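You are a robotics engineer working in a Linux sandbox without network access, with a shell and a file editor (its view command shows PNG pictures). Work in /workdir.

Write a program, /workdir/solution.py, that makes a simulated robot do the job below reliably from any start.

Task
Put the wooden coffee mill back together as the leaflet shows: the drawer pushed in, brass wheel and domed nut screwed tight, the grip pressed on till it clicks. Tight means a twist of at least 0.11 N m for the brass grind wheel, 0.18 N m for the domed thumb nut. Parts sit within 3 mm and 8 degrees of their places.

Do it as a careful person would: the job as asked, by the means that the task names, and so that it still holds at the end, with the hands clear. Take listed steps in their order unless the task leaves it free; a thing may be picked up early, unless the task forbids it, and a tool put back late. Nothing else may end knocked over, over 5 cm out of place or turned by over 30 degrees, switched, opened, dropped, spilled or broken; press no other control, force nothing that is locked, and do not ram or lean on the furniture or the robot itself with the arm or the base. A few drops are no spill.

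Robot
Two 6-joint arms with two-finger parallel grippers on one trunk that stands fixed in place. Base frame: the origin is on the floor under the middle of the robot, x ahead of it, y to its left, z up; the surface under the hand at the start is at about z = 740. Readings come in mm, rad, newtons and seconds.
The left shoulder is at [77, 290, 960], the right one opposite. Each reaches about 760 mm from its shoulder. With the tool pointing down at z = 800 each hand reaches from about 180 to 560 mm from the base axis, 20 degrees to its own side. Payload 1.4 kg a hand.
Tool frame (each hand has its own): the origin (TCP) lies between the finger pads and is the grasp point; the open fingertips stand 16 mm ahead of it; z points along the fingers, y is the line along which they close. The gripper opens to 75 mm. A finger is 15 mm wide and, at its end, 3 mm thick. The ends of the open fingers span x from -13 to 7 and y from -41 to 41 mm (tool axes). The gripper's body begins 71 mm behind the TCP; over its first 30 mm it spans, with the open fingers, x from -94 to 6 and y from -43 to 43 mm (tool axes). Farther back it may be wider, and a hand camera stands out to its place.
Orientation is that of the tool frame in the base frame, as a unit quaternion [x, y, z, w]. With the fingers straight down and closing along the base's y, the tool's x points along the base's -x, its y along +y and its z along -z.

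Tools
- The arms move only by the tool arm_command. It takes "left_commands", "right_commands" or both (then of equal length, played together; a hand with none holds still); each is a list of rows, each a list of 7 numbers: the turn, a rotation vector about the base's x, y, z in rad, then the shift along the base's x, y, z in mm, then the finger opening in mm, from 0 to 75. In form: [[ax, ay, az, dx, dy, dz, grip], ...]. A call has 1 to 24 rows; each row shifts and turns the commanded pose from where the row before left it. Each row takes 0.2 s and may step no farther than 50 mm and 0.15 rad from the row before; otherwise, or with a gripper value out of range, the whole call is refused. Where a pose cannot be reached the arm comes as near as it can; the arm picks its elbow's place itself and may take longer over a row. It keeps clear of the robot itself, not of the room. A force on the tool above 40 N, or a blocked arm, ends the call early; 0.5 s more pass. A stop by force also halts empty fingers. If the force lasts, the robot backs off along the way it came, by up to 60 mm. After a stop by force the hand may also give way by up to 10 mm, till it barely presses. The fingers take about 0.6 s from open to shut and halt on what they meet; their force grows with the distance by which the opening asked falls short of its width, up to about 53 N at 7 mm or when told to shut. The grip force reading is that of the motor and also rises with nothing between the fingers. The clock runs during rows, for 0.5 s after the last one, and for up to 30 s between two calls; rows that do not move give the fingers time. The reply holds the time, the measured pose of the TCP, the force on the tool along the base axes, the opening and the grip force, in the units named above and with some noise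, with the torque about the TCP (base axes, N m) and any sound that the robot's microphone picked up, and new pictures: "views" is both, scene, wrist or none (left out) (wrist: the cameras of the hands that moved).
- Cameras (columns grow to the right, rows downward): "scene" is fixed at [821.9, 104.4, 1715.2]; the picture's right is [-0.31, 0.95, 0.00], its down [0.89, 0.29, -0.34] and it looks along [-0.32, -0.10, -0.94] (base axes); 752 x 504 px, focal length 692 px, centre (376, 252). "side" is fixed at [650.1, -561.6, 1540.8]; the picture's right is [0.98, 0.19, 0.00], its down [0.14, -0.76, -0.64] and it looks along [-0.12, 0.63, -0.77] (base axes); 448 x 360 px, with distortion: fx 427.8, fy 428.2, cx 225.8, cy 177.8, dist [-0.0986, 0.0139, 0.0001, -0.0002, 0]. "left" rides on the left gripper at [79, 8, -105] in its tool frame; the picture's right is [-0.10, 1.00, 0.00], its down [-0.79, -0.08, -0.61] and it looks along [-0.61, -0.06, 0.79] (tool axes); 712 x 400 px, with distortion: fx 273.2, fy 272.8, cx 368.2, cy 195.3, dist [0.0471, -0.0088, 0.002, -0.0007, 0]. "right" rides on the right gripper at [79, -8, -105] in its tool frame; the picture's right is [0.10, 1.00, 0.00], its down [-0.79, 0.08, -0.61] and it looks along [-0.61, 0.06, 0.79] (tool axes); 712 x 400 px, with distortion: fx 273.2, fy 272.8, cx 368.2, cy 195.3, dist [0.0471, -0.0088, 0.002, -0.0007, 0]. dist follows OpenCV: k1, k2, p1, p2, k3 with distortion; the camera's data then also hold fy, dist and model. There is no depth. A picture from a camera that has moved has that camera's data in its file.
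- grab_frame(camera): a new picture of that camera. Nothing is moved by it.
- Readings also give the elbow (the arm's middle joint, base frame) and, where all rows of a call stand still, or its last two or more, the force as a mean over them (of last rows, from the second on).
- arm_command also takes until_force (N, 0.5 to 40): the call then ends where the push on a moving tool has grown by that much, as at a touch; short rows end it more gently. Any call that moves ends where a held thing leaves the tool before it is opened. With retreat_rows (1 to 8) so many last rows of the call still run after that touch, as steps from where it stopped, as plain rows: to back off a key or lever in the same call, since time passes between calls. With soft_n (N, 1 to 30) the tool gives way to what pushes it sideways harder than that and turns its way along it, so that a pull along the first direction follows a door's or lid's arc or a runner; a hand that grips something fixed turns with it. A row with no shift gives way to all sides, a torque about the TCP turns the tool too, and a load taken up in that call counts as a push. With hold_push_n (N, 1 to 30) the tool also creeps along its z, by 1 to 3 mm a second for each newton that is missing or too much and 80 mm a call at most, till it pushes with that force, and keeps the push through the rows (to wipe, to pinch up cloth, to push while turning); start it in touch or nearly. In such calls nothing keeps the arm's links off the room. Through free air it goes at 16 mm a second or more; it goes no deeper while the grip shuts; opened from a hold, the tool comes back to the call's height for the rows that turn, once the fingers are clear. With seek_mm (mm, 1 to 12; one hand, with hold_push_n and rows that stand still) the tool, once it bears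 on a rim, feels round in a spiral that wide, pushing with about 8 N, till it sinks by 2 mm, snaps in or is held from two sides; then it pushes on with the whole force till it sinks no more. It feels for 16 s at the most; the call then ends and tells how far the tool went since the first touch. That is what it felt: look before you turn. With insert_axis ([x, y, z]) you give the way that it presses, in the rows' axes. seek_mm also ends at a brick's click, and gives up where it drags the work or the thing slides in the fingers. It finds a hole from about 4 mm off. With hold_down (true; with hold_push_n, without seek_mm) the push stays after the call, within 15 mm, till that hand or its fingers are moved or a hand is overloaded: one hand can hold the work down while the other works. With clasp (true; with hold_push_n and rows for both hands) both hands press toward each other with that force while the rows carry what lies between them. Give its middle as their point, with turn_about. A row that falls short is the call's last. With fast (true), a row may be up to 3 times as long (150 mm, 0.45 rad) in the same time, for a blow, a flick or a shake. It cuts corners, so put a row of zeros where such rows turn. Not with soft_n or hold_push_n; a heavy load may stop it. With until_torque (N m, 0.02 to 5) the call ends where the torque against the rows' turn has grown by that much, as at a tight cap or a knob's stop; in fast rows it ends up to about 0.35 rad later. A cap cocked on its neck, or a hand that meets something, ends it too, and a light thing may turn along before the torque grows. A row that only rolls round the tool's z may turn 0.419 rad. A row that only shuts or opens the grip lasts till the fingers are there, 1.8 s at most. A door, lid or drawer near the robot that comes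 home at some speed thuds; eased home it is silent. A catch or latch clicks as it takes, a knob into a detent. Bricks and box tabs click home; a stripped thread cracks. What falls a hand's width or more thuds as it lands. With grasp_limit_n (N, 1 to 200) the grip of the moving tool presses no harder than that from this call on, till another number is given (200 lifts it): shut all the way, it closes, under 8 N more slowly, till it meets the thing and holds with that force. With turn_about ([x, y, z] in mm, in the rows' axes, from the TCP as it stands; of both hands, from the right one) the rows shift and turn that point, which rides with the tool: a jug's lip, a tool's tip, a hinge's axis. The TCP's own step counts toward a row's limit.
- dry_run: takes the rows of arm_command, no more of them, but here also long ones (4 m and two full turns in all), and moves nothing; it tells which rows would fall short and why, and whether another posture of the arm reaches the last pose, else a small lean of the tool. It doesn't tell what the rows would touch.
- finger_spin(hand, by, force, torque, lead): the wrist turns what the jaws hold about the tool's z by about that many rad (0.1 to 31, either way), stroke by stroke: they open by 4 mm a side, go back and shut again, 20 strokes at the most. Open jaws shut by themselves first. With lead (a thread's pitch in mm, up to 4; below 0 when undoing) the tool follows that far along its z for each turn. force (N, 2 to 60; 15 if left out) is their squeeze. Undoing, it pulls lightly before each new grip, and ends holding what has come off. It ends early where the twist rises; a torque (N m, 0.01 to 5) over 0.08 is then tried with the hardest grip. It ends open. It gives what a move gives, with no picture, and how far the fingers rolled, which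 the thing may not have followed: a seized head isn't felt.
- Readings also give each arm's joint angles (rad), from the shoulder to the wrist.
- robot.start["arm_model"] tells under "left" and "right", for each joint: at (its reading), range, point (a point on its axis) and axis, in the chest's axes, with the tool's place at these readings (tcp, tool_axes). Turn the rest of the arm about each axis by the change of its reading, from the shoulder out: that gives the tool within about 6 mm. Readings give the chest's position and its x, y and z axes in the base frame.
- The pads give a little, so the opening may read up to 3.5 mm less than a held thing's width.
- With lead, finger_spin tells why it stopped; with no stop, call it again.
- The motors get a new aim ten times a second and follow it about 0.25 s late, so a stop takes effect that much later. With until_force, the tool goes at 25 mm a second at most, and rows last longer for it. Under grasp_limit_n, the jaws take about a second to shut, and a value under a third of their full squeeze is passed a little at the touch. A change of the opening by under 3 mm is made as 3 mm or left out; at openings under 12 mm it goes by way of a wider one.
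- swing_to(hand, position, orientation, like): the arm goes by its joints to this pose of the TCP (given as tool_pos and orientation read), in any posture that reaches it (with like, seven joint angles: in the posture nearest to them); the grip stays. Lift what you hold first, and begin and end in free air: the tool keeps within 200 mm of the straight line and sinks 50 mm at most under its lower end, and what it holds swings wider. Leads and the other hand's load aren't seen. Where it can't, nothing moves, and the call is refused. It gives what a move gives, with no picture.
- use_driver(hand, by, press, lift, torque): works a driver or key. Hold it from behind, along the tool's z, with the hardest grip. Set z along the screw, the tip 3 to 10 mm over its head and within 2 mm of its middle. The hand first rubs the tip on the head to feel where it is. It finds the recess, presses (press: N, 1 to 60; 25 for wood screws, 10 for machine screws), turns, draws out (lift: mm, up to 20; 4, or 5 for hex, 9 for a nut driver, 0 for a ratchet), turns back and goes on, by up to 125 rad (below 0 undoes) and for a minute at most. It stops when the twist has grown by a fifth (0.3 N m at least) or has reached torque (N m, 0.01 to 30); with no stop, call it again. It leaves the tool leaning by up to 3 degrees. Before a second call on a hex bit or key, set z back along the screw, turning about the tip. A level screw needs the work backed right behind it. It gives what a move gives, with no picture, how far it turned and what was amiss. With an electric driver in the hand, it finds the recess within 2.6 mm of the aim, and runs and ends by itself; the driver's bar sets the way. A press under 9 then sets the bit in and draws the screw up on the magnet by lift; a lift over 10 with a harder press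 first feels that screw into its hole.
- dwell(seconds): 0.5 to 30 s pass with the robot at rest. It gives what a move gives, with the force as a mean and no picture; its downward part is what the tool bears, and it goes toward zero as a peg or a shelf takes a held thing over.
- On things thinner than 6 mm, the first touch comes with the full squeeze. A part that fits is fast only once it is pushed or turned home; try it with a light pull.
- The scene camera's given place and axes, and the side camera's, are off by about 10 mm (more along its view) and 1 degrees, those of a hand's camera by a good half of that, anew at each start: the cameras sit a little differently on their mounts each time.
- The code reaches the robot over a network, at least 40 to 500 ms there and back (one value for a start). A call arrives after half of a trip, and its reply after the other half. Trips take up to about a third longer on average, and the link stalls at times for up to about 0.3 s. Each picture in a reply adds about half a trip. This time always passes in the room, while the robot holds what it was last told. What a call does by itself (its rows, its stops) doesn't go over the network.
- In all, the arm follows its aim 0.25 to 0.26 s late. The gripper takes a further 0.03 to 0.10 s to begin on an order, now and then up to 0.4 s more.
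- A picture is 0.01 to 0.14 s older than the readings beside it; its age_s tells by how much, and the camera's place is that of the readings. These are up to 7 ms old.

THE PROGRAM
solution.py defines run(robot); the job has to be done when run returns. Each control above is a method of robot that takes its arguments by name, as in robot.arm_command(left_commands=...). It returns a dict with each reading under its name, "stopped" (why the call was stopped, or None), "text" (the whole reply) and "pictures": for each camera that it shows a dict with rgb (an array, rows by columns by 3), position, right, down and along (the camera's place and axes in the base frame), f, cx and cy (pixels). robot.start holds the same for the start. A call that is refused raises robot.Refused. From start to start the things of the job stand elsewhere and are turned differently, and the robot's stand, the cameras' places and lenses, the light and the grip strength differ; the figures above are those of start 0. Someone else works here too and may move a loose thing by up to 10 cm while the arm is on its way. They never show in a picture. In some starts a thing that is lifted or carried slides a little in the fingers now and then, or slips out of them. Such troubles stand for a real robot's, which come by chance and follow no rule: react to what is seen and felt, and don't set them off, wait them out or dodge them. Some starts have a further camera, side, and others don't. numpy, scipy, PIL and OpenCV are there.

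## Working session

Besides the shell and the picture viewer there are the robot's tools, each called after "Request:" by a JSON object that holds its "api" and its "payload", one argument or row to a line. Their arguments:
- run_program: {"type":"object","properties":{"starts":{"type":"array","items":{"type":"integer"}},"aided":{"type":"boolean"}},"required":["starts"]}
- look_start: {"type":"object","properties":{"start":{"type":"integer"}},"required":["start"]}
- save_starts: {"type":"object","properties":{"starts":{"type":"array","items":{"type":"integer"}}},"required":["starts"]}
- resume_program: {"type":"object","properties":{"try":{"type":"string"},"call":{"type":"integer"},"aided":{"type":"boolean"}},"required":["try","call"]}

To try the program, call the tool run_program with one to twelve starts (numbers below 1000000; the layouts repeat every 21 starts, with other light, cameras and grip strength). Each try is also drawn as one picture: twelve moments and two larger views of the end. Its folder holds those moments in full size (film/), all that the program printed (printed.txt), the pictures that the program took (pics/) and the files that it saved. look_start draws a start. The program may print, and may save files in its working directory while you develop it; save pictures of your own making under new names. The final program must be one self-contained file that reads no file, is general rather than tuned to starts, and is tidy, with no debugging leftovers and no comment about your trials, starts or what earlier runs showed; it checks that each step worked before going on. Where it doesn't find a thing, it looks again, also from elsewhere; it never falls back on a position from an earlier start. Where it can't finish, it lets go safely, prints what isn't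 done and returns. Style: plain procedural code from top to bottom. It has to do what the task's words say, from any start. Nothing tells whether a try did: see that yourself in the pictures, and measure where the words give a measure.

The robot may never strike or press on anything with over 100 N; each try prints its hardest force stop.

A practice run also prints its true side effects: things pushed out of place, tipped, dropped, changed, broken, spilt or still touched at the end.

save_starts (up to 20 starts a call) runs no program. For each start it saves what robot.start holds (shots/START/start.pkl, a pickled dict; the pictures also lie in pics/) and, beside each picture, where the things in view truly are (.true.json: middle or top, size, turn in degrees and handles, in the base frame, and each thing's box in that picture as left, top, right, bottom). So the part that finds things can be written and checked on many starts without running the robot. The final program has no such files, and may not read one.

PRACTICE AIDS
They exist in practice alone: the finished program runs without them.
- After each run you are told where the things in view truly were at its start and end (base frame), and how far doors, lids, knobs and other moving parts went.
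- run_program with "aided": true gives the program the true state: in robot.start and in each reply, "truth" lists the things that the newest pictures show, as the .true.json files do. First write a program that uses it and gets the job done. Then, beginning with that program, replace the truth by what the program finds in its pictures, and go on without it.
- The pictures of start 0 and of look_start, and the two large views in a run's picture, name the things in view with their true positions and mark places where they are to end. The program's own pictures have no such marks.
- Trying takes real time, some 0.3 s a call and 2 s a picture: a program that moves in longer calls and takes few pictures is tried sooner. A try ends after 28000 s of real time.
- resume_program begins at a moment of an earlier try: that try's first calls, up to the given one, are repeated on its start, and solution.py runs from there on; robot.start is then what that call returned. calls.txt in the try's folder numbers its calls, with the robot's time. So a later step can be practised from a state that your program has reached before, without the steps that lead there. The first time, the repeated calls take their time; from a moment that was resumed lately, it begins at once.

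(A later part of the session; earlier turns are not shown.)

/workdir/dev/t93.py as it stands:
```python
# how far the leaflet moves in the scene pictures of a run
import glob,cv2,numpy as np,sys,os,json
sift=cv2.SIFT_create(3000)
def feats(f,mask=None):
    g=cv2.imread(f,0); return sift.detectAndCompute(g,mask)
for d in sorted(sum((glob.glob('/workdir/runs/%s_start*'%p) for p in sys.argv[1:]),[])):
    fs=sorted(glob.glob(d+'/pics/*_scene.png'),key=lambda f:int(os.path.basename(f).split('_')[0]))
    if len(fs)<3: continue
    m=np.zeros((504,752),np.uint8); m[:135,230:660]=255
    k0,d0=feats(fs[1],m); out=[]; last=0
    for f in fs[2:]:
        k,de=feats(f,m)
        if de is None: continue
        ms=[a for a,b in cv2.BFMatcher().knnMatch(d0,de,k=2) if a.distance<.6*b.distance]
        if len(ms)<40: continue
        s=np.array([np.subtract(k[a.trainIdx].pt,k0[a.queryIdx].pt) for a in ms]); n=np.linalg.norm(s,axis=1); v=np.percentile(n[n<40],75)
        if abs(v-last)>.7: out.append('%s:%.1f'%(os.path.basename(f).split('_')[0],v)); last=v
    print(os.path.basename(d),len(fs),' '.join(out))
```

Request:
{"api": "run_program", "payload": {
  "starts": [238,233,248,251,250,249,231,234,243,236]
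}}

```text
start 238: the program ran to its end; ended at 1866 s after 650 calls; force stops 0; side effects: none; picture: runs/085_start238/film.png
truly, at the start (base frame, mm): table mill box middle [471.0, -4.0, 835.0], turned 103.0 degrees; cone burr middle [550.0, -126.0, 753.0], turned 72.0 degrees; ring burr middle [470.0, -129.0, 750.0], turned 121.0 degrees; white sleeve middle [584.0, -198.0, 751.0], turned 61.0 degrees; green hopper middle [434.0, -252.0, 764.0], turned 94.0 degrees; red lock ring middle [405.0, 160.0, 744.0], turned 79.0 degrees; black crank middle [510.0, 205.0, 751.0], turned 122.0 degrees; grounds tray middle [688.0, -62.0, 759.0], turned 10.0 degrees; brass grind wheel middle [410.0, 109.0, 746.0], turned 76.0 degrees; domed thumb nut middle [622.0, 50.0, 751.0], turned 111.0 degrees; wooden crank grip middle [517.0, 122.0, 759.0], turned 70.0 degrees; leaflet middle [261.0, -620.0, 873.0], turned 90.0 degrees; leaflet middle [269.0, 3.0, 873.0], turned 91.0 degrees; blue clock rim middle [490.0, -415.0, 749.0], turned 90.0 degrees; tide clock case middle [515.0, -620.0, 760.0], turned 90.0 degrees; clock cell middle [644.0, -485.0, 755.0], turned 90.0 degrees
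truly, at the end (base frame, mm): table mill box middle [469.0, -7.0, 835.0], turned 100.0 degrees; cone burr middle [469.0, -7.0, 838.0], turned 57.0 degrees; ring burr middle [469.0, -7.0, 835.0], turned 116.0 degrees; white sleeve middle [469.0, -6.0, 862.0], turned 103.0 degrees; green hopper middle [469.0, -6.0, 855.0], turned 102.0 degrees; red lock ring middle [469.0, -8.0, 897.0], turned 68.0 degrees; black crank middle [461.0, 30.0, 912.0], turned 101.0 degrees; grounds tray middle [489.0, -3.0, 773.0], turned 100.0 degrees; brass grind wheel middle [469.0, -7.0, 887.0], turned 131.0 degrees; domed thumb nut middle [469.0, -7.0, 928.0], turned 121.0 degrees; wooden crank grip middle [454.0, 69.0, 928.0], turned 75.0 degrees; blue clock rim middle [490.0, -415.0, 749.0], turned 90.0 degrees; leaflet middle [261.0, -620.0, 873.0], turned 90.0 degrees; red clock hand middle [633.0, -393.0, 746.0], turned 160.0 degrees; tide clock case middle [515.0, -620.0, 760.0], turned 90.0 degrees; clock cell middle [644.0, -485.0, 755.0], turned 90.0 degrees
Trying again, as the cone burr is not where it was.

start 233: the program ran to its end; ended at 1751 s after 627 calls; force stops 0; side effects: none; picture: runs/085_start233/film.png
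truly, at the start (base frame, mm): table mill box middle [452.0, -7.0, 835.0], turned 80.0 degrees; cone burr middle [516.0, -125.0, 753.0], turned 66.0 degrees; ring burr middle [414.0, -128.0, 750.0], turned 80.0 degrees; white sleeve middle [632.0, -144.0, 751.0], turned 119.0 degrees; green hopper middle [426.0, -232.0, 764.0], turned 107.0 degrees; red lock ring middle [406.0, 151.0, 744.0], turned 77.0 degrees; black crank middle [574.0, 118.0, 751.0], turned 98.0 degrees; grounds tray middle [717.0, -169.0, 759.0], turned 12.0 degrees; brass grind wheel middle [474.0, 122.0, 746.0], turned 94.0 degrees; domed thumb nut middle [661.0, -20.0, 751.0], turned 79.0 degrees; wooden crank grip middle [496.0, 192.0, 759.0], turned 55.0 degrees; leaflet middle [261.0, -10.0, 873.0], turned 90.0 degrees; leaflet middle [261.0, -620.0, 873.0], turned 90.0 degrees; blue clock rim middle [490.0, -415.0, 749.0], turned 90.0 degrees; tide clock case middle [515.0, -620.0, 760.0], turned 90.0 degrees
truly, at the end (base frame, mm): table mill box middle [450.0, -8.0, 835.0], turned 74.0 degrees; cone burr middle [450.0, -8.0, 838.0], turned 86.0 degrees; ring burr middle [450.0, -8.0, 835.0], turned 59.0 degrees; white sleeve middle [450.0, -7.0, 862.0], turned 142.0 degrees; green hopper middle [450.0, -7.0, 855.0], turned 75.0 degrees; red lock ring middle [450.0, -8.0, 897.0], turned 74.0 degrees; black crank middle [459.0, 29.0, 912.0], turned 75.0 degrees; grounds tray middle [470.0, -14.0, 773.0], turned 74.0 degrees; brass grind wheel middle [450.0, -8.0, 887.0], turned 125.0 degrees; domed thumb nut middle [450.0, -8.0, 928.0], turned 75.0 degrees; wooden crank grip middle [470.0, 68.0, 927.0], turned 40.0 degrees; blue clock rim middle [490.0, -415.0, 749.0], turned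 90.0 degrees; leaflet middle [261.0, -620.0, 873.0], turned 90.0 degrees; red clock hand middle [634.0, -393.0, 746.0], turned 160.0 degrees; tide clock case middle [515.0, -620.0, 760.0], turned 90.0 degrees; clock cell middle [644.0, -485.0, 755.0], turned 90.0 degrees
Trying again, as the crank is not where it was.

start 248: the program ran to its end; ended at 1692 s after 678 calls; force stops 0; side effects: none; picture: runs/085_start248/film.png
truly, at the start (base frame, mm): table mill box middle [445.0, -1.0, 835.0], turned 85.0 degrees; cone burr middle [510.0, -146.0, 753.0], turned 91.0 degrees; ring burr middle [428.0, -135.0, 750.0], turned 108.0 degrees; white sleeve middle [589.0, -147.0, 751.0], turned 84.0 degrees; green hopper middle [461.0, -255.0, 764.0], turned 116.0 degrees; red lock ring middle [468.0, 218.0, 744.0], turned 57.0 degrees; black crank middle [545.0, 155.0, 751.0], turned 104.0 degrees; grounds tray middle [688.0, -206.0, 759.0], turned 32.0 degrees; brass grind wheel middle [444.0, 112.0, 746.0], turned 104.0 degrees; domed thumb nut middle [636.0, 82.0, 751.0], turned 122.0 degrees; wooden crank grip middle [497.0, 271.0, 759.0], turned 86.0 degrees; leaflet middle [261.0, -620.0, 873.0], turned 90.0 degrees; blue clock rim middle [490.0, -415.0, 749.0], turned 90.0 degrees; deck board middle [380.0, 730.0, 747.0], turned 180.0 degrees; tide clock case middle [515.0, -620.0, 760.0], turned 90.0 degrees; clock cell middle [644.0, -485.0, 755.0], turned 90.0 degrees
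truly, at the end (base frame, mm): table mill box middle [443.0, 0.0, 835.0], turned 76.0 degrees; cone burr middle [444.0, 1.0, 838.0], turned 104.0 degrees; ring burr middle [443.0, 1.0, 835.0], turned 98.0 degrees; white sleeve middle [443.0, 1.0, 862.0], turned 107.0 degrees; green hopper middle [444.0, 1.0, 855.0], turned -103.0 degrees; red lock ring middle [443.0, 0.0, 897.0], turned 27.0 degrees; black crank middle [451.0, 37.0, 912.0], turned 77.0 degrees; grounds tray middle [463.0, -5.0, 773.0], turned 76.0 degrees; brass grind wheel middle [443.0, 0.0, 887.0], turned 153.0 degrees; domed thumb nut middle [443.0, 0.0, 928.0], turned 103.0 degrees; wooden crank grip middle [460.0, 76.0, 927.0], turned 62.0 degrees; blue clock rim middle [490.0, -415.0, 749.0], turned 90.0 degrees; leaflet middle [261.0, -620.0, 873.0], turned 90.0 degrees; tide clock case middle [515.0, -620.0, 760.0], turned 90.0 degrees; red clock hand middle [633.0, -393.0, 746.0], turned 160.0 degrees; clock cell middle [644.0, -485.0, 755.0], turned 90.0 degrees
Trying again, as the ring burr slipped out of the fingers.
Trying again, as the hopper slipped out of the fingers.

start 251: the program ran to its end; ended at 1674 s after 644 calls; force stops 0; side effects: none; picture: runs/085_start251/film.png
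truly, at the start (base frame, mm): table mill box middle [446.0, 5.0, 835.0], turned 81.0 degrees; cone burr middle [489.0, -102.0, 753.0], turned 102.0 degrees; ring burr middle [431.0, -118.0, 750.0], turned 87.0 degrees; white sleeve middle [533.0, -261.0, 751.0], turned 113.0 degrees; green hopper middle [454.0, -231.0, 764.0], turned 108.0 degrees; red lock ring middle [473.0, 234.0, 744.0], turned 97.0 degrees; black crank middle [551.0, 169.0, 751.0], turned 96.0 degrees; grounds tray middle [726.0, -54.0, 759.0], turned -33.0 degrees; brass grind wheel middle [442.0, 125.0, 746.0], turned 112.0 degrees; domed thumb nut middle [683.0, 113.0, 751.0], turned 66.0 degrees; wooden crank grip middle [677.0, 215.0, 759.0], turned 89.0 degrees; leaflet middle [261.0, -10.0, 873.0], turned 90.0 degrees; deck board middle [380.0, 730.0, 747.0], turned 180.0 degrees; blue clock rim middle [490.0, -415.0, 749.0], turned 90.0 degrees; deck board middle [380.0, 820.0, 747.0], turned 180.0 degrees
truly, at the end (base frame, mm): table mill box middle [444.0, 7.0, 835.0], turned 74.0 degrees; cone burr middle [444.0, 7.0, 838.0], turned 155.0 degrees; ring burr middle [444.0, 8.0, 835.0], turned 67.0 degrees; white sleeve middle [444.0, 8.0, 862.0], turned 168.0 degrees; green hopper middle [444.0, 8.0, 855.0], turned 75.0 degrees; red lock ring middle [443.0, 7.0, 897.0], turned 87.0 degrees; black crank middle [452.0, 44.0, 912.0], turned 76.0 degrees; grounds tray middle [463.0, 1.0, 773.0], turned 75.0 degrees; brass grind wheel middle [444.0, 7.0, 887.0], turned 152.0 degrees; domed thumb nut middle [444.0, 7.0, 928.0], turned 49.0 degrees; wooden crank grip middle [462.0, 83.0, 927.0], turned 69.0 degrees; blue clock rim middle [490.0, -415.0, 749.0], turned 90.0 degrees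; leaflet middle [261.0, -620.0, 873.0], turned 90.0 degrees; tide clock case middle [515.0, -620.0, 760.0], turned 90.0 degrees; red clock hand middle [633.0, -393.0, 746.0], turned 160.0 degrees; clock cell middle [644.0, -485.0, 755.0], turned 90.0 degrees
Trying again, as the cone burr is not where it was.

start 250: the program ran to its end; ended at 1547 s after 630 calls; force stops 0; side effects: none; picture: runs/085_start250/film.png
truly, at the start (base frame, mm): table mill box middle [462.0, 5.0, 835.0], turned 97.0 degrees; cone burr middle [571.0, -46.0, 753.0], turned 65.0 degrees; ring burr middle [457.0, -118.0, 750.0], turned 116.0 degrees; white sleeve middle [540.0, -137.0, 751.0], turned 93.0 degrees; green hopper middle [435.0, -239.0, 764.0], turned 55.0 degrees; red lock ring middle [462.0, 193.0, 744.0], turned 74.0 degrees; black crank middle [528.0, 184.0, 751.0], turned 97.0 degrees; grounds tray middle [631.0, -182.0, 759.0], turned -27.0 degrees; brass grind wheel middle [436.0, 123.0, 746.0], turned 94.0 degrees; domed thumb nut middle [623.0, 84.0, 751.0], turned 114.0 degrees; wooden crank grip middle [546.0, 285.0, 759.0], turned 55.0 degrees; leaflet middle [261.0, -620.0, 873.0], turned 90.0 degrees; blue clock rim middle [490.0, -415.0, 749.0], turned 90.0 degrees; tide clock case middle [515.0, -620.0, 760.0], turned 90.0 degrees; deck board middle [380.0, 730.0, 747.0], turned 180.0 degrees; clock cell middle [644.0, -485.0, 755.0], turned 90.0 degrees
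truly, at the end (base frame, mm): table mill box middle [463.0, 0.0, 835.0], turned 95.0 degrees; cone burr middle [463.0, 0.0, 838.0], turned 13.0 degrees; ring burr middle [463.0, 0.0, 835.0], turned 100.0 degrees; white sleeve middle [463.0, 0.0, 862.0], turned 115.0 degrees; green hopper middle [463.0, -1.0, 855.0], turned 93.0 degrees; red lock ring middle [463.0, -1.0, 897.0], turned 52.0 degrees; black crank middle [460.0, 37.0, 912.0], turned 94.0 degrees; grounds tray middle [484.0, 1.0, 773.0], turned 95.0 degrees; brass grind wheel middle [463.0, 0.0, 887.0], turned 133.0 degrees; domed thumb nut middle [463.0, 0.0, 928.0], turned 101.0 degrees; wooden crank grip middle [457.0, 77.0, 927.0], turned 25.0 degrees; blue clock rim middle [490.0, -415.0, 749.0], turned 90.0 degrees; leaflet middle [261.0, -620.0, 873.0], turned 90.0 degrees; tide clock case middle [515.0, -620.0, 760.0], turned 90.0 degrees; red clock hand middle [633.0, -393.0, 746.0], turned 160.0 degrees; clock cell middle [644.0, -485.0, 755.0], turned 90.0 degrees

start 249: the program ran to its end; ended at 1876 s after 714 calls; force stops 0; side effects: none; picture: runs/085_start249/film.png
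truly, at the start (base frame, mm): table mill box middle [455.0, 8.0, 835.0], turned 84.0 degrees; cone burr middle [606.0, -44.0, 753.0], turned 65.0 degrees; ring burr middle [450.0, -113.0, 750.0], turned 92.0 degrees; white sleeve middle [534.0, -182.0, 751.0], turned 77.0 degrees; green hopper middle [441.0, -228.0, 764.0], turned 79.0 degrees; red lock ring middle [407.0, 204.0, 744.0], turned 111.0 degrees; black crank middle [511.0, 188.0, 751.0], turned 72.0 degrees; grounds tray middle [711.0, -83.0, 759.0], turned 10.0 degrees; brass grind wheel middle [431.0, 126.0, 746.0], turned 59.0 degrees; domed thumb nut middle [705.0, 9.0, 751.0], turned 127.0 degrees; wooden crank grip middle [631.0, 97.0, 759.0], turned 76.0 degrees; leaflet middle [261.0, -10.0, 873.0], turned 90.0 degrees; leaflet middle [261.0, -620.0, 873.0], turned 90.0 degrees; blue clock rim middle [490.0, -415.0, 749.0], turned 90.0 degrees; tide clock case middle [515.0, -620.0, 760.0], turned 90.0 degrees; clock cell middle [644.0, -485.0, 755.0], turned 90.0 degrees
truly, at the end (base frame, mm): table mill box middle [453.0, 5.0, 835.0], turned 83.0 degrees; cone burr middle [453.0, 5.0, 838.0], turned 72.0 degrees; ring burr middle [453.0, 5.0, 835.0], turned 65.0 degrees; white sleeve middle [453.0, 5.0, 862.0], turned 117.0 degrees; green hopper middle [454.0, 5.0, 855.0], turned 83.0 degrees; red lock ring middle [453.0, 4.0, 897.0], turned 89.0 degrees; black crank middle [459.0, 42.0, 912.0], turned 80.0 degrees; grounds tray middle [474.0, 2.0, 773.0], turned 83.0 degrees; brass grind wheel middle [453.0, 5.0, 887.0], turned 98.0 degrees; domed thumb nut middle [453.0, 5.0, 928.0], turned 136.0 degrees; wooden crank grip middle [466.0, 81.0, 928.0], turned 69.0 degrees; blue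 clock rim middle [490.0, -415.0, 749.0], turned 90.0 degrees; leaflet middle [261.0, -620.0, 873.0], turned 90.0 degrees; red clock hand middle [633.0, -393.0, 746.0], turned 160.0 degrees; tide clock case middle [515.0, -620.0, 760.0], turned 90.0 degrees; clock cell middle [644.0, -485.0, 755.0], turned 90.0 degrees
Trying again, as the lock ring slipped out of the fingers.

start 231: the simulator could not run this start; take another

start 234: the program ran to its end; ended at 1599 s after 640 calls; force stops 0; side effects: none; picture: runs/085_start234/film.png
truly, at the start (base frame, mm): table mill box middle [500.0, -14.0, 835.0], turned 84.0 degrees; cone burr middle [608.0, -64.0, 753.0], turned 64.0 degrees; ring burr middle [473.0, -151.0, 750.0], turned 81.0 degrees; white sleeve middle [514.0, -216.0, 751.0], turned 65.0 degrees; green hopper middle [440.0, -246.0, 764.0], turned 99.0 degrees; red lock ring middle [519.0, 233.0, 744.0], turned 82.0 degrees; black crank middle [564.0, 133.0, 751.0], turned 102.0 degrees; grounds tray middle [743.0, -79.0, 759.0], turned 8.0 degrees; brass grind wheel middle [404.0, 91.0, 746.0], turned 96.0 degrees; domed thumb nut middle [624.0, 44.0, 751.0], turned 70.0 degrees; wooden crank grip middle [502.0, 105.0, 759.0], turned 50.0 degrees; leaflet middle [261.0, -620.0, 873.0], turned 90.0 degrees; blue clock rim middle [490.0, -415.0, 749.0], turned 90.0 degrees; tide clock case middle [515.0, -620.0, 760.0], turned 90.0 degrees; deck board middle [380.0, 730.0, 747.0], turned 180.0 degrees
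truly, at the end (base frame, mm): table mill box middle [495.0, -15.0, 835.0], turned 81.0 degrees; cone burr middle [495.0, -15.0, 838.0], turned 10.0 degrees; ring burr middle [495.0, -15.0, 835.0], turned 62.0 degrees; white sleeve middle [495.0, -15.0, 862.0], turned 77.0 degrees; green hopper middle [495.0, -15.0, 855.0], turned 81.0 degrees; red lock ring middle [495.0, -15.0, 897.0], turned 56.0 degrees; black crank middle [500.0, 23.0, 912.0], turned 81.0 degrees; grounds tray middle [515.0, -19.0, 773.0], turned 81.0 degrees; brass grind wheel middle [495.0, -15.0, 887.0], turned 162.0 degrees; domed thumb nut middle [495.0, -15.0, 928.0], turned 51.0 degrees; wooden crank grip middle [506.0, 62.0, 927.0], turned 61.0 degrees; blue clock rim middle [490.0, -415.0, 749.0], turned 90.0 degrees; leaflet middle [261.0, -620.0, 873.0], turned 90.0 degrees; red clock hand middle [633.0, -393.0, 746.0], turned 160.0 degrees; tide clock case middle [515.0, -620.0, 760.0], turned 90.0 degrees; clock cell middle [644.0, -485.0, 755.0], turned 90.0 degrees

start 243: the program ran to its end; ended at 1564 s after 610 calls; force stops 0; side effects: none; picture: runs/085_start243/film.png
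truly, at the start (base frame, mm): table mill box middle [444.0, -13.0, 835.0], turned 94.0 degrees; cone burr middle [567.0, -98.0, 753.0], turned 100.0 degrees; ring burr middle [464.0, -122.0, 750.0], turned 87.0 degrees; white sleeve middle [417.0, -152.0, 751.0], turned 98.0 degrees; green hopper middle [468.0, -238.0, 764.0], turned 101.0 degrees; red lock ring middle [464.0, 184.0, 744.0], turned 97.0 degrees; black crank middle [559.0, 114.0, 751.0], turned 100.0 degrees; grounds tray middle [704.0, -155.0, 759.0], turned -34.0 degrees; brass grind wheel middle [414.0, 123.0, 746.0], turned 63.0 degrees; domed thumb nut middle [680.0, 53.0, 751.0], turned 99.0 degrees; wooden crank grip middle [579.0, 238.0, 759.0], turned 88.0 degrees; leaflet middle [261.0, -620.0, 873.0], turned 90.0 degrees; leaflet middle [261.0, -10.0, 873.0], turned 90.0 degrees; blue clock rim middle [490.0, -415.0, 749.0], turned 90.0 degrees; tide clock case middle [515.0, -620.0, 760.0], turned 90.0 degrees; clock cell middle [644.0, -485.0, 755.0], turned 90.0 degrees
truly, at the end (base frame, mm): table mill box middle [442.0, -11.0, 835.0], turned 76.0 degrees; cone burr middle [442.0, -11.0, 838.0], turned 105.0 degrees; ring burr middle [442.0, -11.0, 835.0], turned 78.0 degrees; white sleeve middle [443.0, -11.0, 862.0], turned 78.0 degrees; green hopper middle [442.0, -10.0, 855.0], turned 77.0 degrees; red lock ring middle [442.0, -12.0, 897.0], turned 72.0 degrees; black crank middle [448.0, 26.0, 912.0], turned 80.0 degrees; grounds tray middle [462.0, -16.0, 773.0], turned 76.0 degrees; brass grind wheel middle [442.0, -11.0, 887.0], turned 104.0 degrees; domed thumb nut middle [442.0, -11.0, 928.0], turned 94.0 degrees; wooden crank grip middle [455.0, 66.0, 928.0],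 turned 64.0 degrees; blue clock rim middle [490.0, -415.0, 749.0], turned 90.0 degrees; leaflet middle [261.0, -620.0, 873.0], turned 90.0 degrees; red clock hand middle [633.0, -393.0, 746.0], turned 160.0 degrees; tide clock case middle [515.0, -620.0, 760.0], turned 90.0 degrees; clock cell middle [644.0, -485.0, 755.0], turned 90.0 degrees
Trying again, as the drawer is not where it was.
Trying again, as the fingers have slid off the domed nut.

start 236: the program ran to its end; ended at 1819 s after 613 calls; force stops 0; side effects: none; picture: runs/085_start236/film.png
truly, at the start (base frame, mm): table mill box middle [484.0, -11.0, 835.0], turned 79.0 degrees; cone burr middle [610.0, -86.0, 753.0], turned 124.0 degrees; ring burr middle [456.0, -158.0, 750.0], turned 98.0 degrees; white sleeve middle [576.0, -138.0, 751.0], turned 95.0 degrees; green hopper middle [455.0, -260.0, 764.0], turned 76.0 degrees; red lock ring middle [553.0, 112.0, 744.0], turned 104.0 degrees; black crank middle [487.0, 162.0, 751.0], turned 94.0 degrees; grounds tray middle [650.0, -213.0, 759.0], turned -17.0 degrees; brass grind wheel middle [420.0, 111.0, 746.0], turned 88.0 degrees; domed thumb nut middle [566.0, 164.0, 751.0], turned 64.0 degrees; wooden crank grip middle [543.0, 216.0, 759.0], turned 121.0 degrees; leaflet middle [261.0, -620.0, 873.0], turned 90.0 degrees; blue clock rim middle [490.0, -415.0, 749.0], turned 90.0 degrees; tide clock case middle [515.0, -620.0, 760.0], turned 90.0 degrees; deck board middle [380.0, 730.0, 747.0], turned -180.0 degrees
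truly, at the end (base frame, mm): table mill box middle [483.0, 17.0, 835.0], turned 70.0 degrees; cone burr middle [483.0, 18.0, 838.0], turned 135.0 degrees; ring burr middle [483.0, 18.0, 835.0], turned 123.0 degrees; white sleeve middle [483.0, 18.0, 862.0], turned 114.0 degrees; green hopper middle [483.0, 18.0, 855.0], turned 71.0 degrees; red lock ring middle [483.0, 17.0, 897.0], turned 95.0 degrees; black crank middle [495.0, 53.0, 912.0], turned 70.0 degrees; grounds tray middle [502.0, 10.0, 773.0], turned 70.0 degrees; brass grind wheel middle [483.0, 17.0, 887.0], turned 148.0 degrees; domed thumb nut middle [483.0, 17.0, 928.0], turned 22.0 degrees; wooden crank grip middle [509.0, 91.0, 928.0], turned 106.0 degrees; blue clock rim middle [490.0, -415.0, 749.0], turned 90.0 degrees; leaflet middle [261.0, -620.0, 873.0], turned 90.0 degrees; red clock hand middle [634.0, -393.0, 746.0], turned 160.0 degrees; tide clock case middle [515.0, -620.0, 760.0], turned 90.0 degrees; clock cell middle [644.0, -485.0, 755.0], turned 90.0 degrees
Trying again, as the crank is not where it was.
```

```bash
cd /workdir/dev; cp ../solution.py pure_085.py; python3 t93.py 085; for d in /workdir/runs/085_*; do echo "$d: $(cat $d/printed.txt 2>/dev/null | tr '\n' '|')"; done
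```

```text
085_start233 19 637:0.8
085_start234 18 
085_start236 19 
085_start238 19 
085_start243 20 
085_start248 20 
085_start249 21 
085_start250 18 
085_start251 19 
/workdir/runs/085_start233: Trying again, as the crank is not where it was.|
/workdir/runs/085_start234: 
/workdir/runs/085_start236: Trying again, as the crank is not where it was.|
/workdir/runs/085_start238: Trying again, as the cone burr is not where it was.|
/workdir/runs/085_start243: Trying again, as the drawer is not where it was.|Trying again, as the fingers have slid off the domed nut.|
/workdir/runs/085_start248: Trying again, as the ring burr slipped out of the fingers.|Trying again, as the hopper slipped out of the fingers.|
/workdir/runs/085_start249: Trying again, as the lock ring slipped out of the fingers.|
/workdir/runs/085_start250: 
/workdir/runs/085_start251: Trying again, as the cone burr is not where it was.|
```

View /workdir/runs/085_start243/film.png

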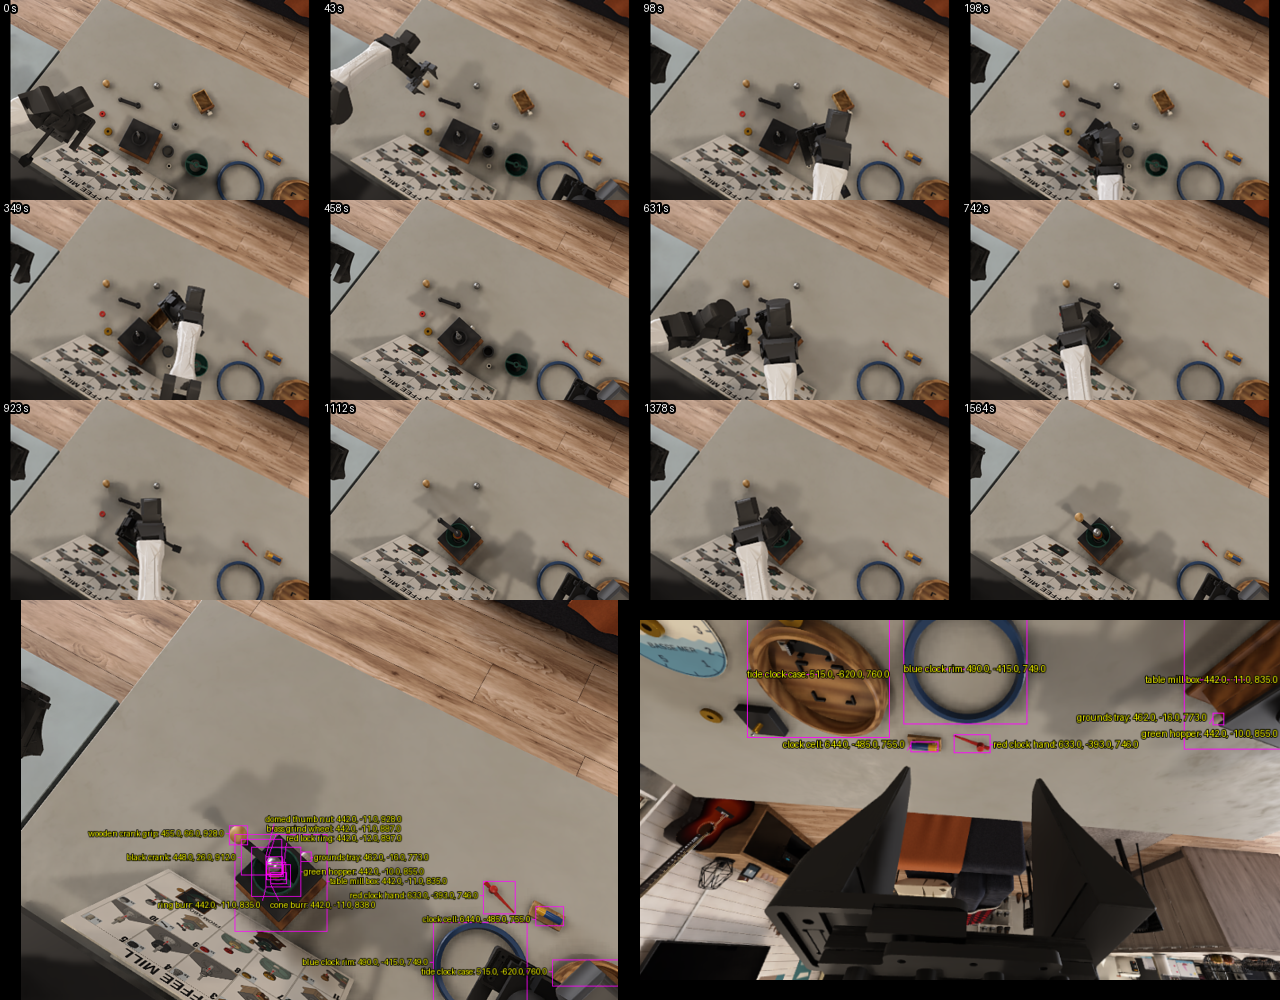

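```bash
cd /workdir/runs/085_start243; ls; wc -l calls.txt; head -c 600 calls.txt; echo; grep -n "torque" calls.txt | cut -c1-260 | tail -40
```

```text
calls.txt
film
film.png
pics
printed.txt
solution.py
610 calls.txt
1 2.0 s arm_command
2 4.0 s arm_command
3 7.0 s arm_command
4 9.2 s arm_command
5 10.0 s swing_to
6 10.7 s swing_to
7 10.8 s grab_frame
8 11.2 s grab_frame
9 14.9 s arm_command
10 15.0 s grab_frame
11 17.8 s arm_command
12 17.9 s grab_frame
13 21.1 s arm_command
14 21.3 s grab_frame
15 24.3 s arm_command
16 24.4 s grab_frame
17 27.2 s arm_command
18 27.3 s grab_frame
19 30.6 s arm_command
20 30.6 s grab_frame
21 33.6 s arm_command
22 33.7 s grab_frame
23 36.5 s arm_command
24 36.6 s grab_frame
25 39.4 s arm_command
26 39.5 s grab_frame
27 42.7 s arm_command
28 42.8 s grab_frame
29 46.6 s arm_c
```

```bash
cd /workdir/dev; cat p/A_job.py
```

```text
# ---------------------------------------------------------------- the job

def bring_mill_to(goal):
    if not mill_is_at(goal):
        shift_mill(goal)


def fit_drawer(first):
    """Makes room before the slot, puts the drawer in, pushes it home and brings the mill back near its first pose."""
    if DRAWER not in WORLD:
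        raise Trouble("the drawer is not found")
    if DRAWER not in MOUNTED:
        stand_up(DRAWER, MILL, SPINDLE)
    for limit in (2.2, 3.0):
        if DRAWER not in MOUNTED or drawn_out() > FLUSH:
            goal, needed, in_the_way = plan_drawer()
            for name in in_the_way:
                move_aside(name, needed)
            bring_mill_to(goal)
            if DRAWER not in MOUNTED:
                insert_drawer()
            push_drawer_home()
            park("right")
        bring_mill_to(plan_rest(first))
        measure_drawer(look("scene"), 5)
        if drawn_out() < limit:
            return
    raise Trouble("the drawer slides out again")


def fit_part(name):
    """Sets a part on the mill, and screws or presses it home if it is of that kind."""
    if name == GRIP and PIN not in MOUNTED:
        WORLD[PIN] = WORLD[CRANK] @ upright(THROW)
        MOUNTED.append(PIN)
    if name in MOUNTED or name not in WORLD:
        look_at_seat(name)
    else:
        stand_up(name)
        _, hand, tool, turn = grasp_for_seat(name)
        take(hand, name, tool, WIDTH[name])
        turn += CRANK_LEAD * (name == CRANK)
        set_on(hand, name, turn)
        if name in TWIST:
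            start_thread(hand)
        leave_on(hand, name, turn)
    if name in TWIST:
        screw_down(name)
    if name == GRIP:
        press_grip()
    if height_of(name) > HOME[name] + CAUGHT:
        raise Trouble(f"the {name} has not gone down to its place")


def withdraw():
    """Puts back or lets go of whatever is held, and parks both arms."""
    for hand in sorted(SIDE, key=lambda hand: bool(ARM[hand]["load"])):
        if ARM[hand]["load"] and ARM[hand]["load"][0] not in MOUNTED:
            name = ARM[hand]["load"][0]
            if name != DRAWER and off_axis(name) < 25:
                lift_off(hand, name, 20)
            put_down(hand, ARM[hand]["origin"])
        elif ARM[hand]["opening"] == 0 and gap_of(hand) > 3:
            let_go(hand, 35 * UP)
        park(hand)
    for hand in SIDE:
        anchor(hand)


def attempt(step, *args):
    """Does a step of the job, and tries it again from a fresh look if it goes wrong."""
    for left in range(7, -1, -1):
        for arm in ARM.values():
            arm["avoid"] = arm.pop("failed", np.inf)
        try:
            withdraw()
            if step is not survey:
                review()
            return step(*args)
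        except Exception as trouble:
            if not left:
                raise
            print(f"Trying again, as {trouble}.")


def run(robot):
    to_do = list(PARTS)
    try:
        begin(robot)
        attempt(survey)
        first = WORLD[MILL]
        for name in PARTS:
            if name == DRAWER:
                attempt(fit_drawer, first)
            else:
                attempt(fit_part, name)
            to_do.remove(name)
    except Exception as trouble:
        print(f"Stopped, as {trouble}. Not done: {', '.join(to_do)}.")
    for _ in range(3):
        try:
            return withdraw()
        except Exception as trouble:
            print(f"The hands are not clear yet, as {trouble}.")
```

```bash
cd /workdir/runs/085_start243; ls pics | grep png | tail -32 | tr '\n' ' '; echo; sed -n 490,590p calls.txt | awk '{printf "%s:%s%s ", $1,$2,($4=="arm_command"?"":"("substr($4,1,4)")")} END{print ""}'
```

```text
474_left.png 475_right.png 482_scene.png 484_left.png 494_left.png 495_right.png 506_left.png 507_right.png 512_scene.png 515_left.png 525_left.png 526_right.png 536_left.png 537_right.png 542_right.png 594_scene.png 597_right.png 598_left.png 602_right.png 614_right.png 615_left.png 616_right.png 617_left.png 618_scene.png 623_scene.png 625_left.png 634_left.png 635_right.png 643_left.png 644_right.png 656_left.png 657_right.png 
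490:1166.1(grab) 491:1166.2(grab) 492:1169.3 493:1172.7 494:1177.3 495:1177.4(grab) 496:1180.4 497:1183.8 498:1189.7 499:1194.9 500:1200.9 501:1206.0 502:1212.0 503:1217.2 504:1223.2 505:1228.4 506:1234.4 507:1239.6 508:1245.4 509:1250.6 510:1256.5 511:1261.8 512:1267.7 513:1272.7 514:1278.7 515:1283.9 516:1289.7 517:1294.9 518:1300.8 519:1306.0 520:1311.8 521:1317.0 522:1322.8 523:1328.0 524:1333.8 525:1339.0 526:1345.0 527:1350.2 528:1355.9 529:1361.1 530:1367.1 531:1372.3 532:1378.1 533:1383.2 534:1389.2 535:1394.2 536:1400.0 537:1405.2 538:1411.2 539:1416.3 540:1422.5 541:1426.5 542:1427.3(swin) 543:1428.1(swin) 544:1428.1(grab) 545:1433.0 546:1437.3 547:1437.4(grab) 548:1437.5(grab) 549:1442.3 550:1445.7 551:1452.7 552:1452.7(grab) 553:1455.8 554:1459.2 555:1463.2 556:1464.4 557:1469.9 558:1473.2 559:1476.6 560:1477.8 561:1479.2 562:1480.4 563:1482.2 564:1482.3(grab) 565:1482.4(grab) 566:1483.2(grab) 567:1483.3(grab) 568:1483.4(grab) 569:1487.2 570:1490.0 571:1490.8(swin) 572:1491.6(swin) 573:1491.7(grab) 574:1496.1 575:1496.2(grab) 576:1498.6 577:1500.2 578:1501.4 579:1502.8 580:1505.0 581:1509.2 582:1511.3 583:1516.4 584:1516.5(grab) 585:1516.6(grab) 586:1519.5 587:1520.5 588:1522.3 589:1524.1 590:1525.9 
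```

```bash
cd /workdir/runs/085_start243/pics; python3 -c "
from PIL import Image
fs=['536_left','537_right','542_right','597_right','598_left','602_right','614_right','615_left']
W=Image.new('RGB',(1424,1600))
for i,f in enumerate(fs): W.paste(Image.open(f+'.png').convert('RGB'),((i%2)*712,(i//2)*400))
W.save('/tmp/v243.png')"; ls | grep -E "^(54|55|56|57|58|59)" | head -30; cat 594_scene.json | head -c 600
```

```text
542_right.json
542_right.png
594_scene.json
594_scene.png
597_right.json
597_right.png
598_left.json
598_left.png
{"position": [322.5, -169.1, 1794.1], "right": [0.5028, -0.8644, 0.0], "down": [-0.8179, -0.4757, -0.3238], "along": [0.2799, 0.1628, -0.9461], "f": 685.0, "cx": 376.0, "cy": 252.0, "age_s": 0.045}
```

View /tmp/v243.png

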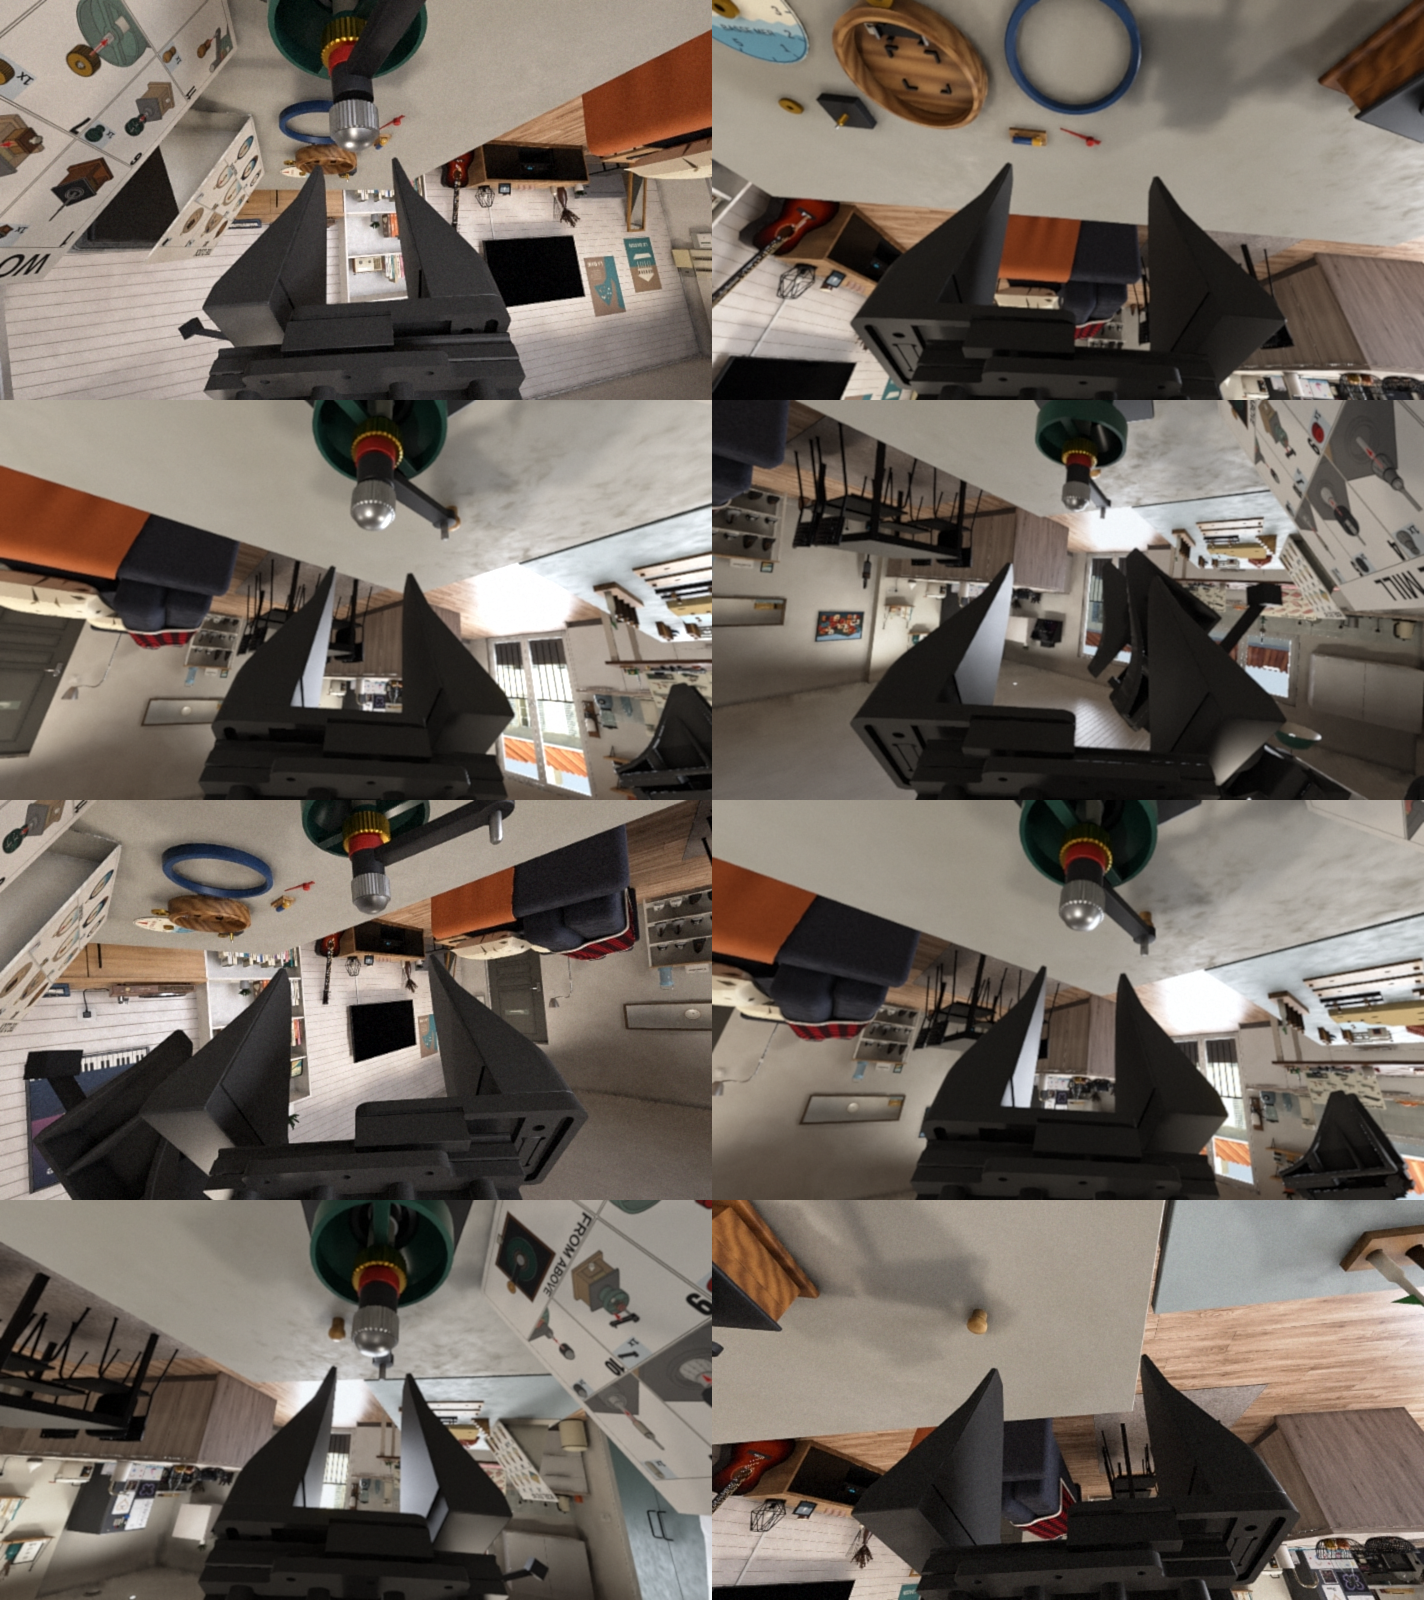

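```bash
cd /workdir; grep -n "#" solution.py | grep -v "# ------" | cut -c1-170; grep -nE "open\(|pickle|truth|import |np\.load|imread|savez|imwrite" solution.py; grep -niE "start [0-9]|trial|earlier run|debug|todo|layout" solution.py; sed -n 1,30p solution.py
```

```text
11:# Lengths are in mm, angles in rad, forces in N.
22:STIFFNESS = np.array([80.0, 80.0, 80.0, 10.0, 10.0, 10.0])  # N m per rad
26:# What an arm's readings leave out: where each kind of error lies in the vector, its usual value and its spread.
37:ARM = {}       # per hand: calibration, last command and what it holds
38:WORLD = {}     # per thing: its pose in the room
39:MOUNTED = []   # the things that ride on the mill
40:LINK = {}      # the robot and its newest readings
275:PARTS = [DRAWER, CONE, BURR, SLEEVE, HOPPER, WHEEL, LOCK, CRANK, NUT, GRIP]  # in the leaflet's order
281:# Each thing's origin is at the middle of its foot; the crank's is under its hub, the drawer's behind its front.
320:# Places that are not this job's: the robot's own trunk and the neighbouring work places with their leaflets.
326:# Per part: the directions, in its own axes, that may point down once it has fallen over. Plain rings are alike either way up.
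684:    # Points are kept as unit 4-vectors, so that far ones do no harm.
720:        # The arm model ties the cameras together; its errors follow from where the cameras come to lie.
882:        # The robot takes shifts in tenths of a millimetre.
885:    # A stretched arm goes on swinging for a while.
897:            # A stop of one arm leaves both aiming at where they are.
1018:CORNER = np.array([5.0, 0.0, 15.0])  # the lowest point of leaning fingers, in the tool's axes
1019:# Per thing: where that corner takes it, and its width there. The mill is taken by its collar, the drawer by front and knob.
1023:# Per part: where it can be pinched however it lies, how wide it is there, and the turns that set the jaws' line there.
1034:PAD_POINTS = ((2, 12), (-6, 12), (-2, 8), (-4, 2))  # x and z in the tool's axes
1035:DRAWER_WAY = ((94, 0), (70, 0), (46, 0), (94, 35), (46, 32))  # how far out and how high the held drawer comes
1036:FLUSH = 1.8  # a drawer that stands out by less is home
1037:# Per part: how high its foot stands on the mill when it is just set on, and when it is home.
1040:CAUGHT = 4.0  # a part that is seen so much too high has caught on an edge
1043:TWIST = {WHEEL: 0.2, NUT: 0.28}  # N m
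1049:LEAST_SHARE, FAIR_SHARE, GOOD_SHARE = 0.28, 0.45, 0.56  # of an outline, that has to lie on edges
1050:CRANK_DROOP = pose_of(spin([0, 3.5 * DEGREE, 0]))  # till the nut holds it level
1051:CRANK_LEAD = 5.5 * DEGREE  # the nut drags the crank round by about so much
1112:    # Steep pads lie mostly ahead of their corner, flat ones behind it; a round part belongs in their middle.
1163:        # It fits either way round, and is turned the shorter way if that is easy.
1442:# Per thing, in logarithms of its colour over the table's: how bright it is, its red over green and its green over blue.
1929:    # The wrist yields so that a push swings the drawer's back outward: it finds the slot best from the near side.
2174:        # Fingers that slide far round a tight part climb off it.
2:from itertools import product
4:import cv2
5:import numpy as np
6:from scipy import linalg, sparse
7:from scipy.sparse.csgraph import connected_components
8:from scipy.spatial.distance import cdist
9:from scipy.spatial.transform import Rotation
"""Puts the wooden coffee mill together with two arms."""
from itertools import product

import cv2
import numpy as np
from scipy import linalg, sparse
from scipy.sparse.csgraph import connected_components
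from scipy.spatial.distance import cdist
from scipy.spatial.transform import Rotation

# Lengths are in mm, angles in rad, forces in N.
UP = np.array([0.0, 0.0, 1.0])
DEGREE = np.pi / 180
TABLE = 740.0
SIDE = {"left": 1.0, "right": -1.0}
OTHER = {"left": "right", "right": "left"}

ARM_ROOT = np.array([60.0, 300.0, 960.0])
UPPER_ARM, FOREARM, TOOL_AHEAD, TOOL_ASIDE = 264.0, np.hypot(245, 60), 166.3, 44.0
JOINT_LOW = np.array([-1.2, -1.5, 0.48, -1.45, -1.45, -1.98])
JOINT_HIGH = np.array([1.2, 2.0, 3.0, 1.45, 1.45, 1.98])
STIFFNESS = np.array([80.0, 80.0, 80.0, 10.0, 10.0, 10.0])  # N m per rad
ROW_GRAIN = np.repeat([10.0, 1e4], 3)
FRICTION = np.array([0.15, 0.25, 0.3, 0.22, 0.25, 0.22]) * DEGREE

# What an arm's readings leave out: where each kind of error lies in the vector, its usual value and its spread.
OFFSET, SAG, PLAY, MOUNT, BASE = (slice(k, k + 6) for k in range(0, 30, 6))
USUAL_ERRORS = np.r_[np.zeros(6), np.array([0, 0.045, 0.035, 0.32, 0.37, 0]) * DEGREE,
                     -0.37, -0.04, -0.04, -0.03, -0.12, -0.14, np.zeros(6), 0, 0, 0, 0, -0.9 * DEGREE, 0]
ERROR_SPREAD = np.r_[np.array([1, 1, 1, 4, 2.5, 3]) * DEGREE, np.array([1e-3, 0.012, 0.02, 0.06, 0.1, 1e-3]) * DEGREE,
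```

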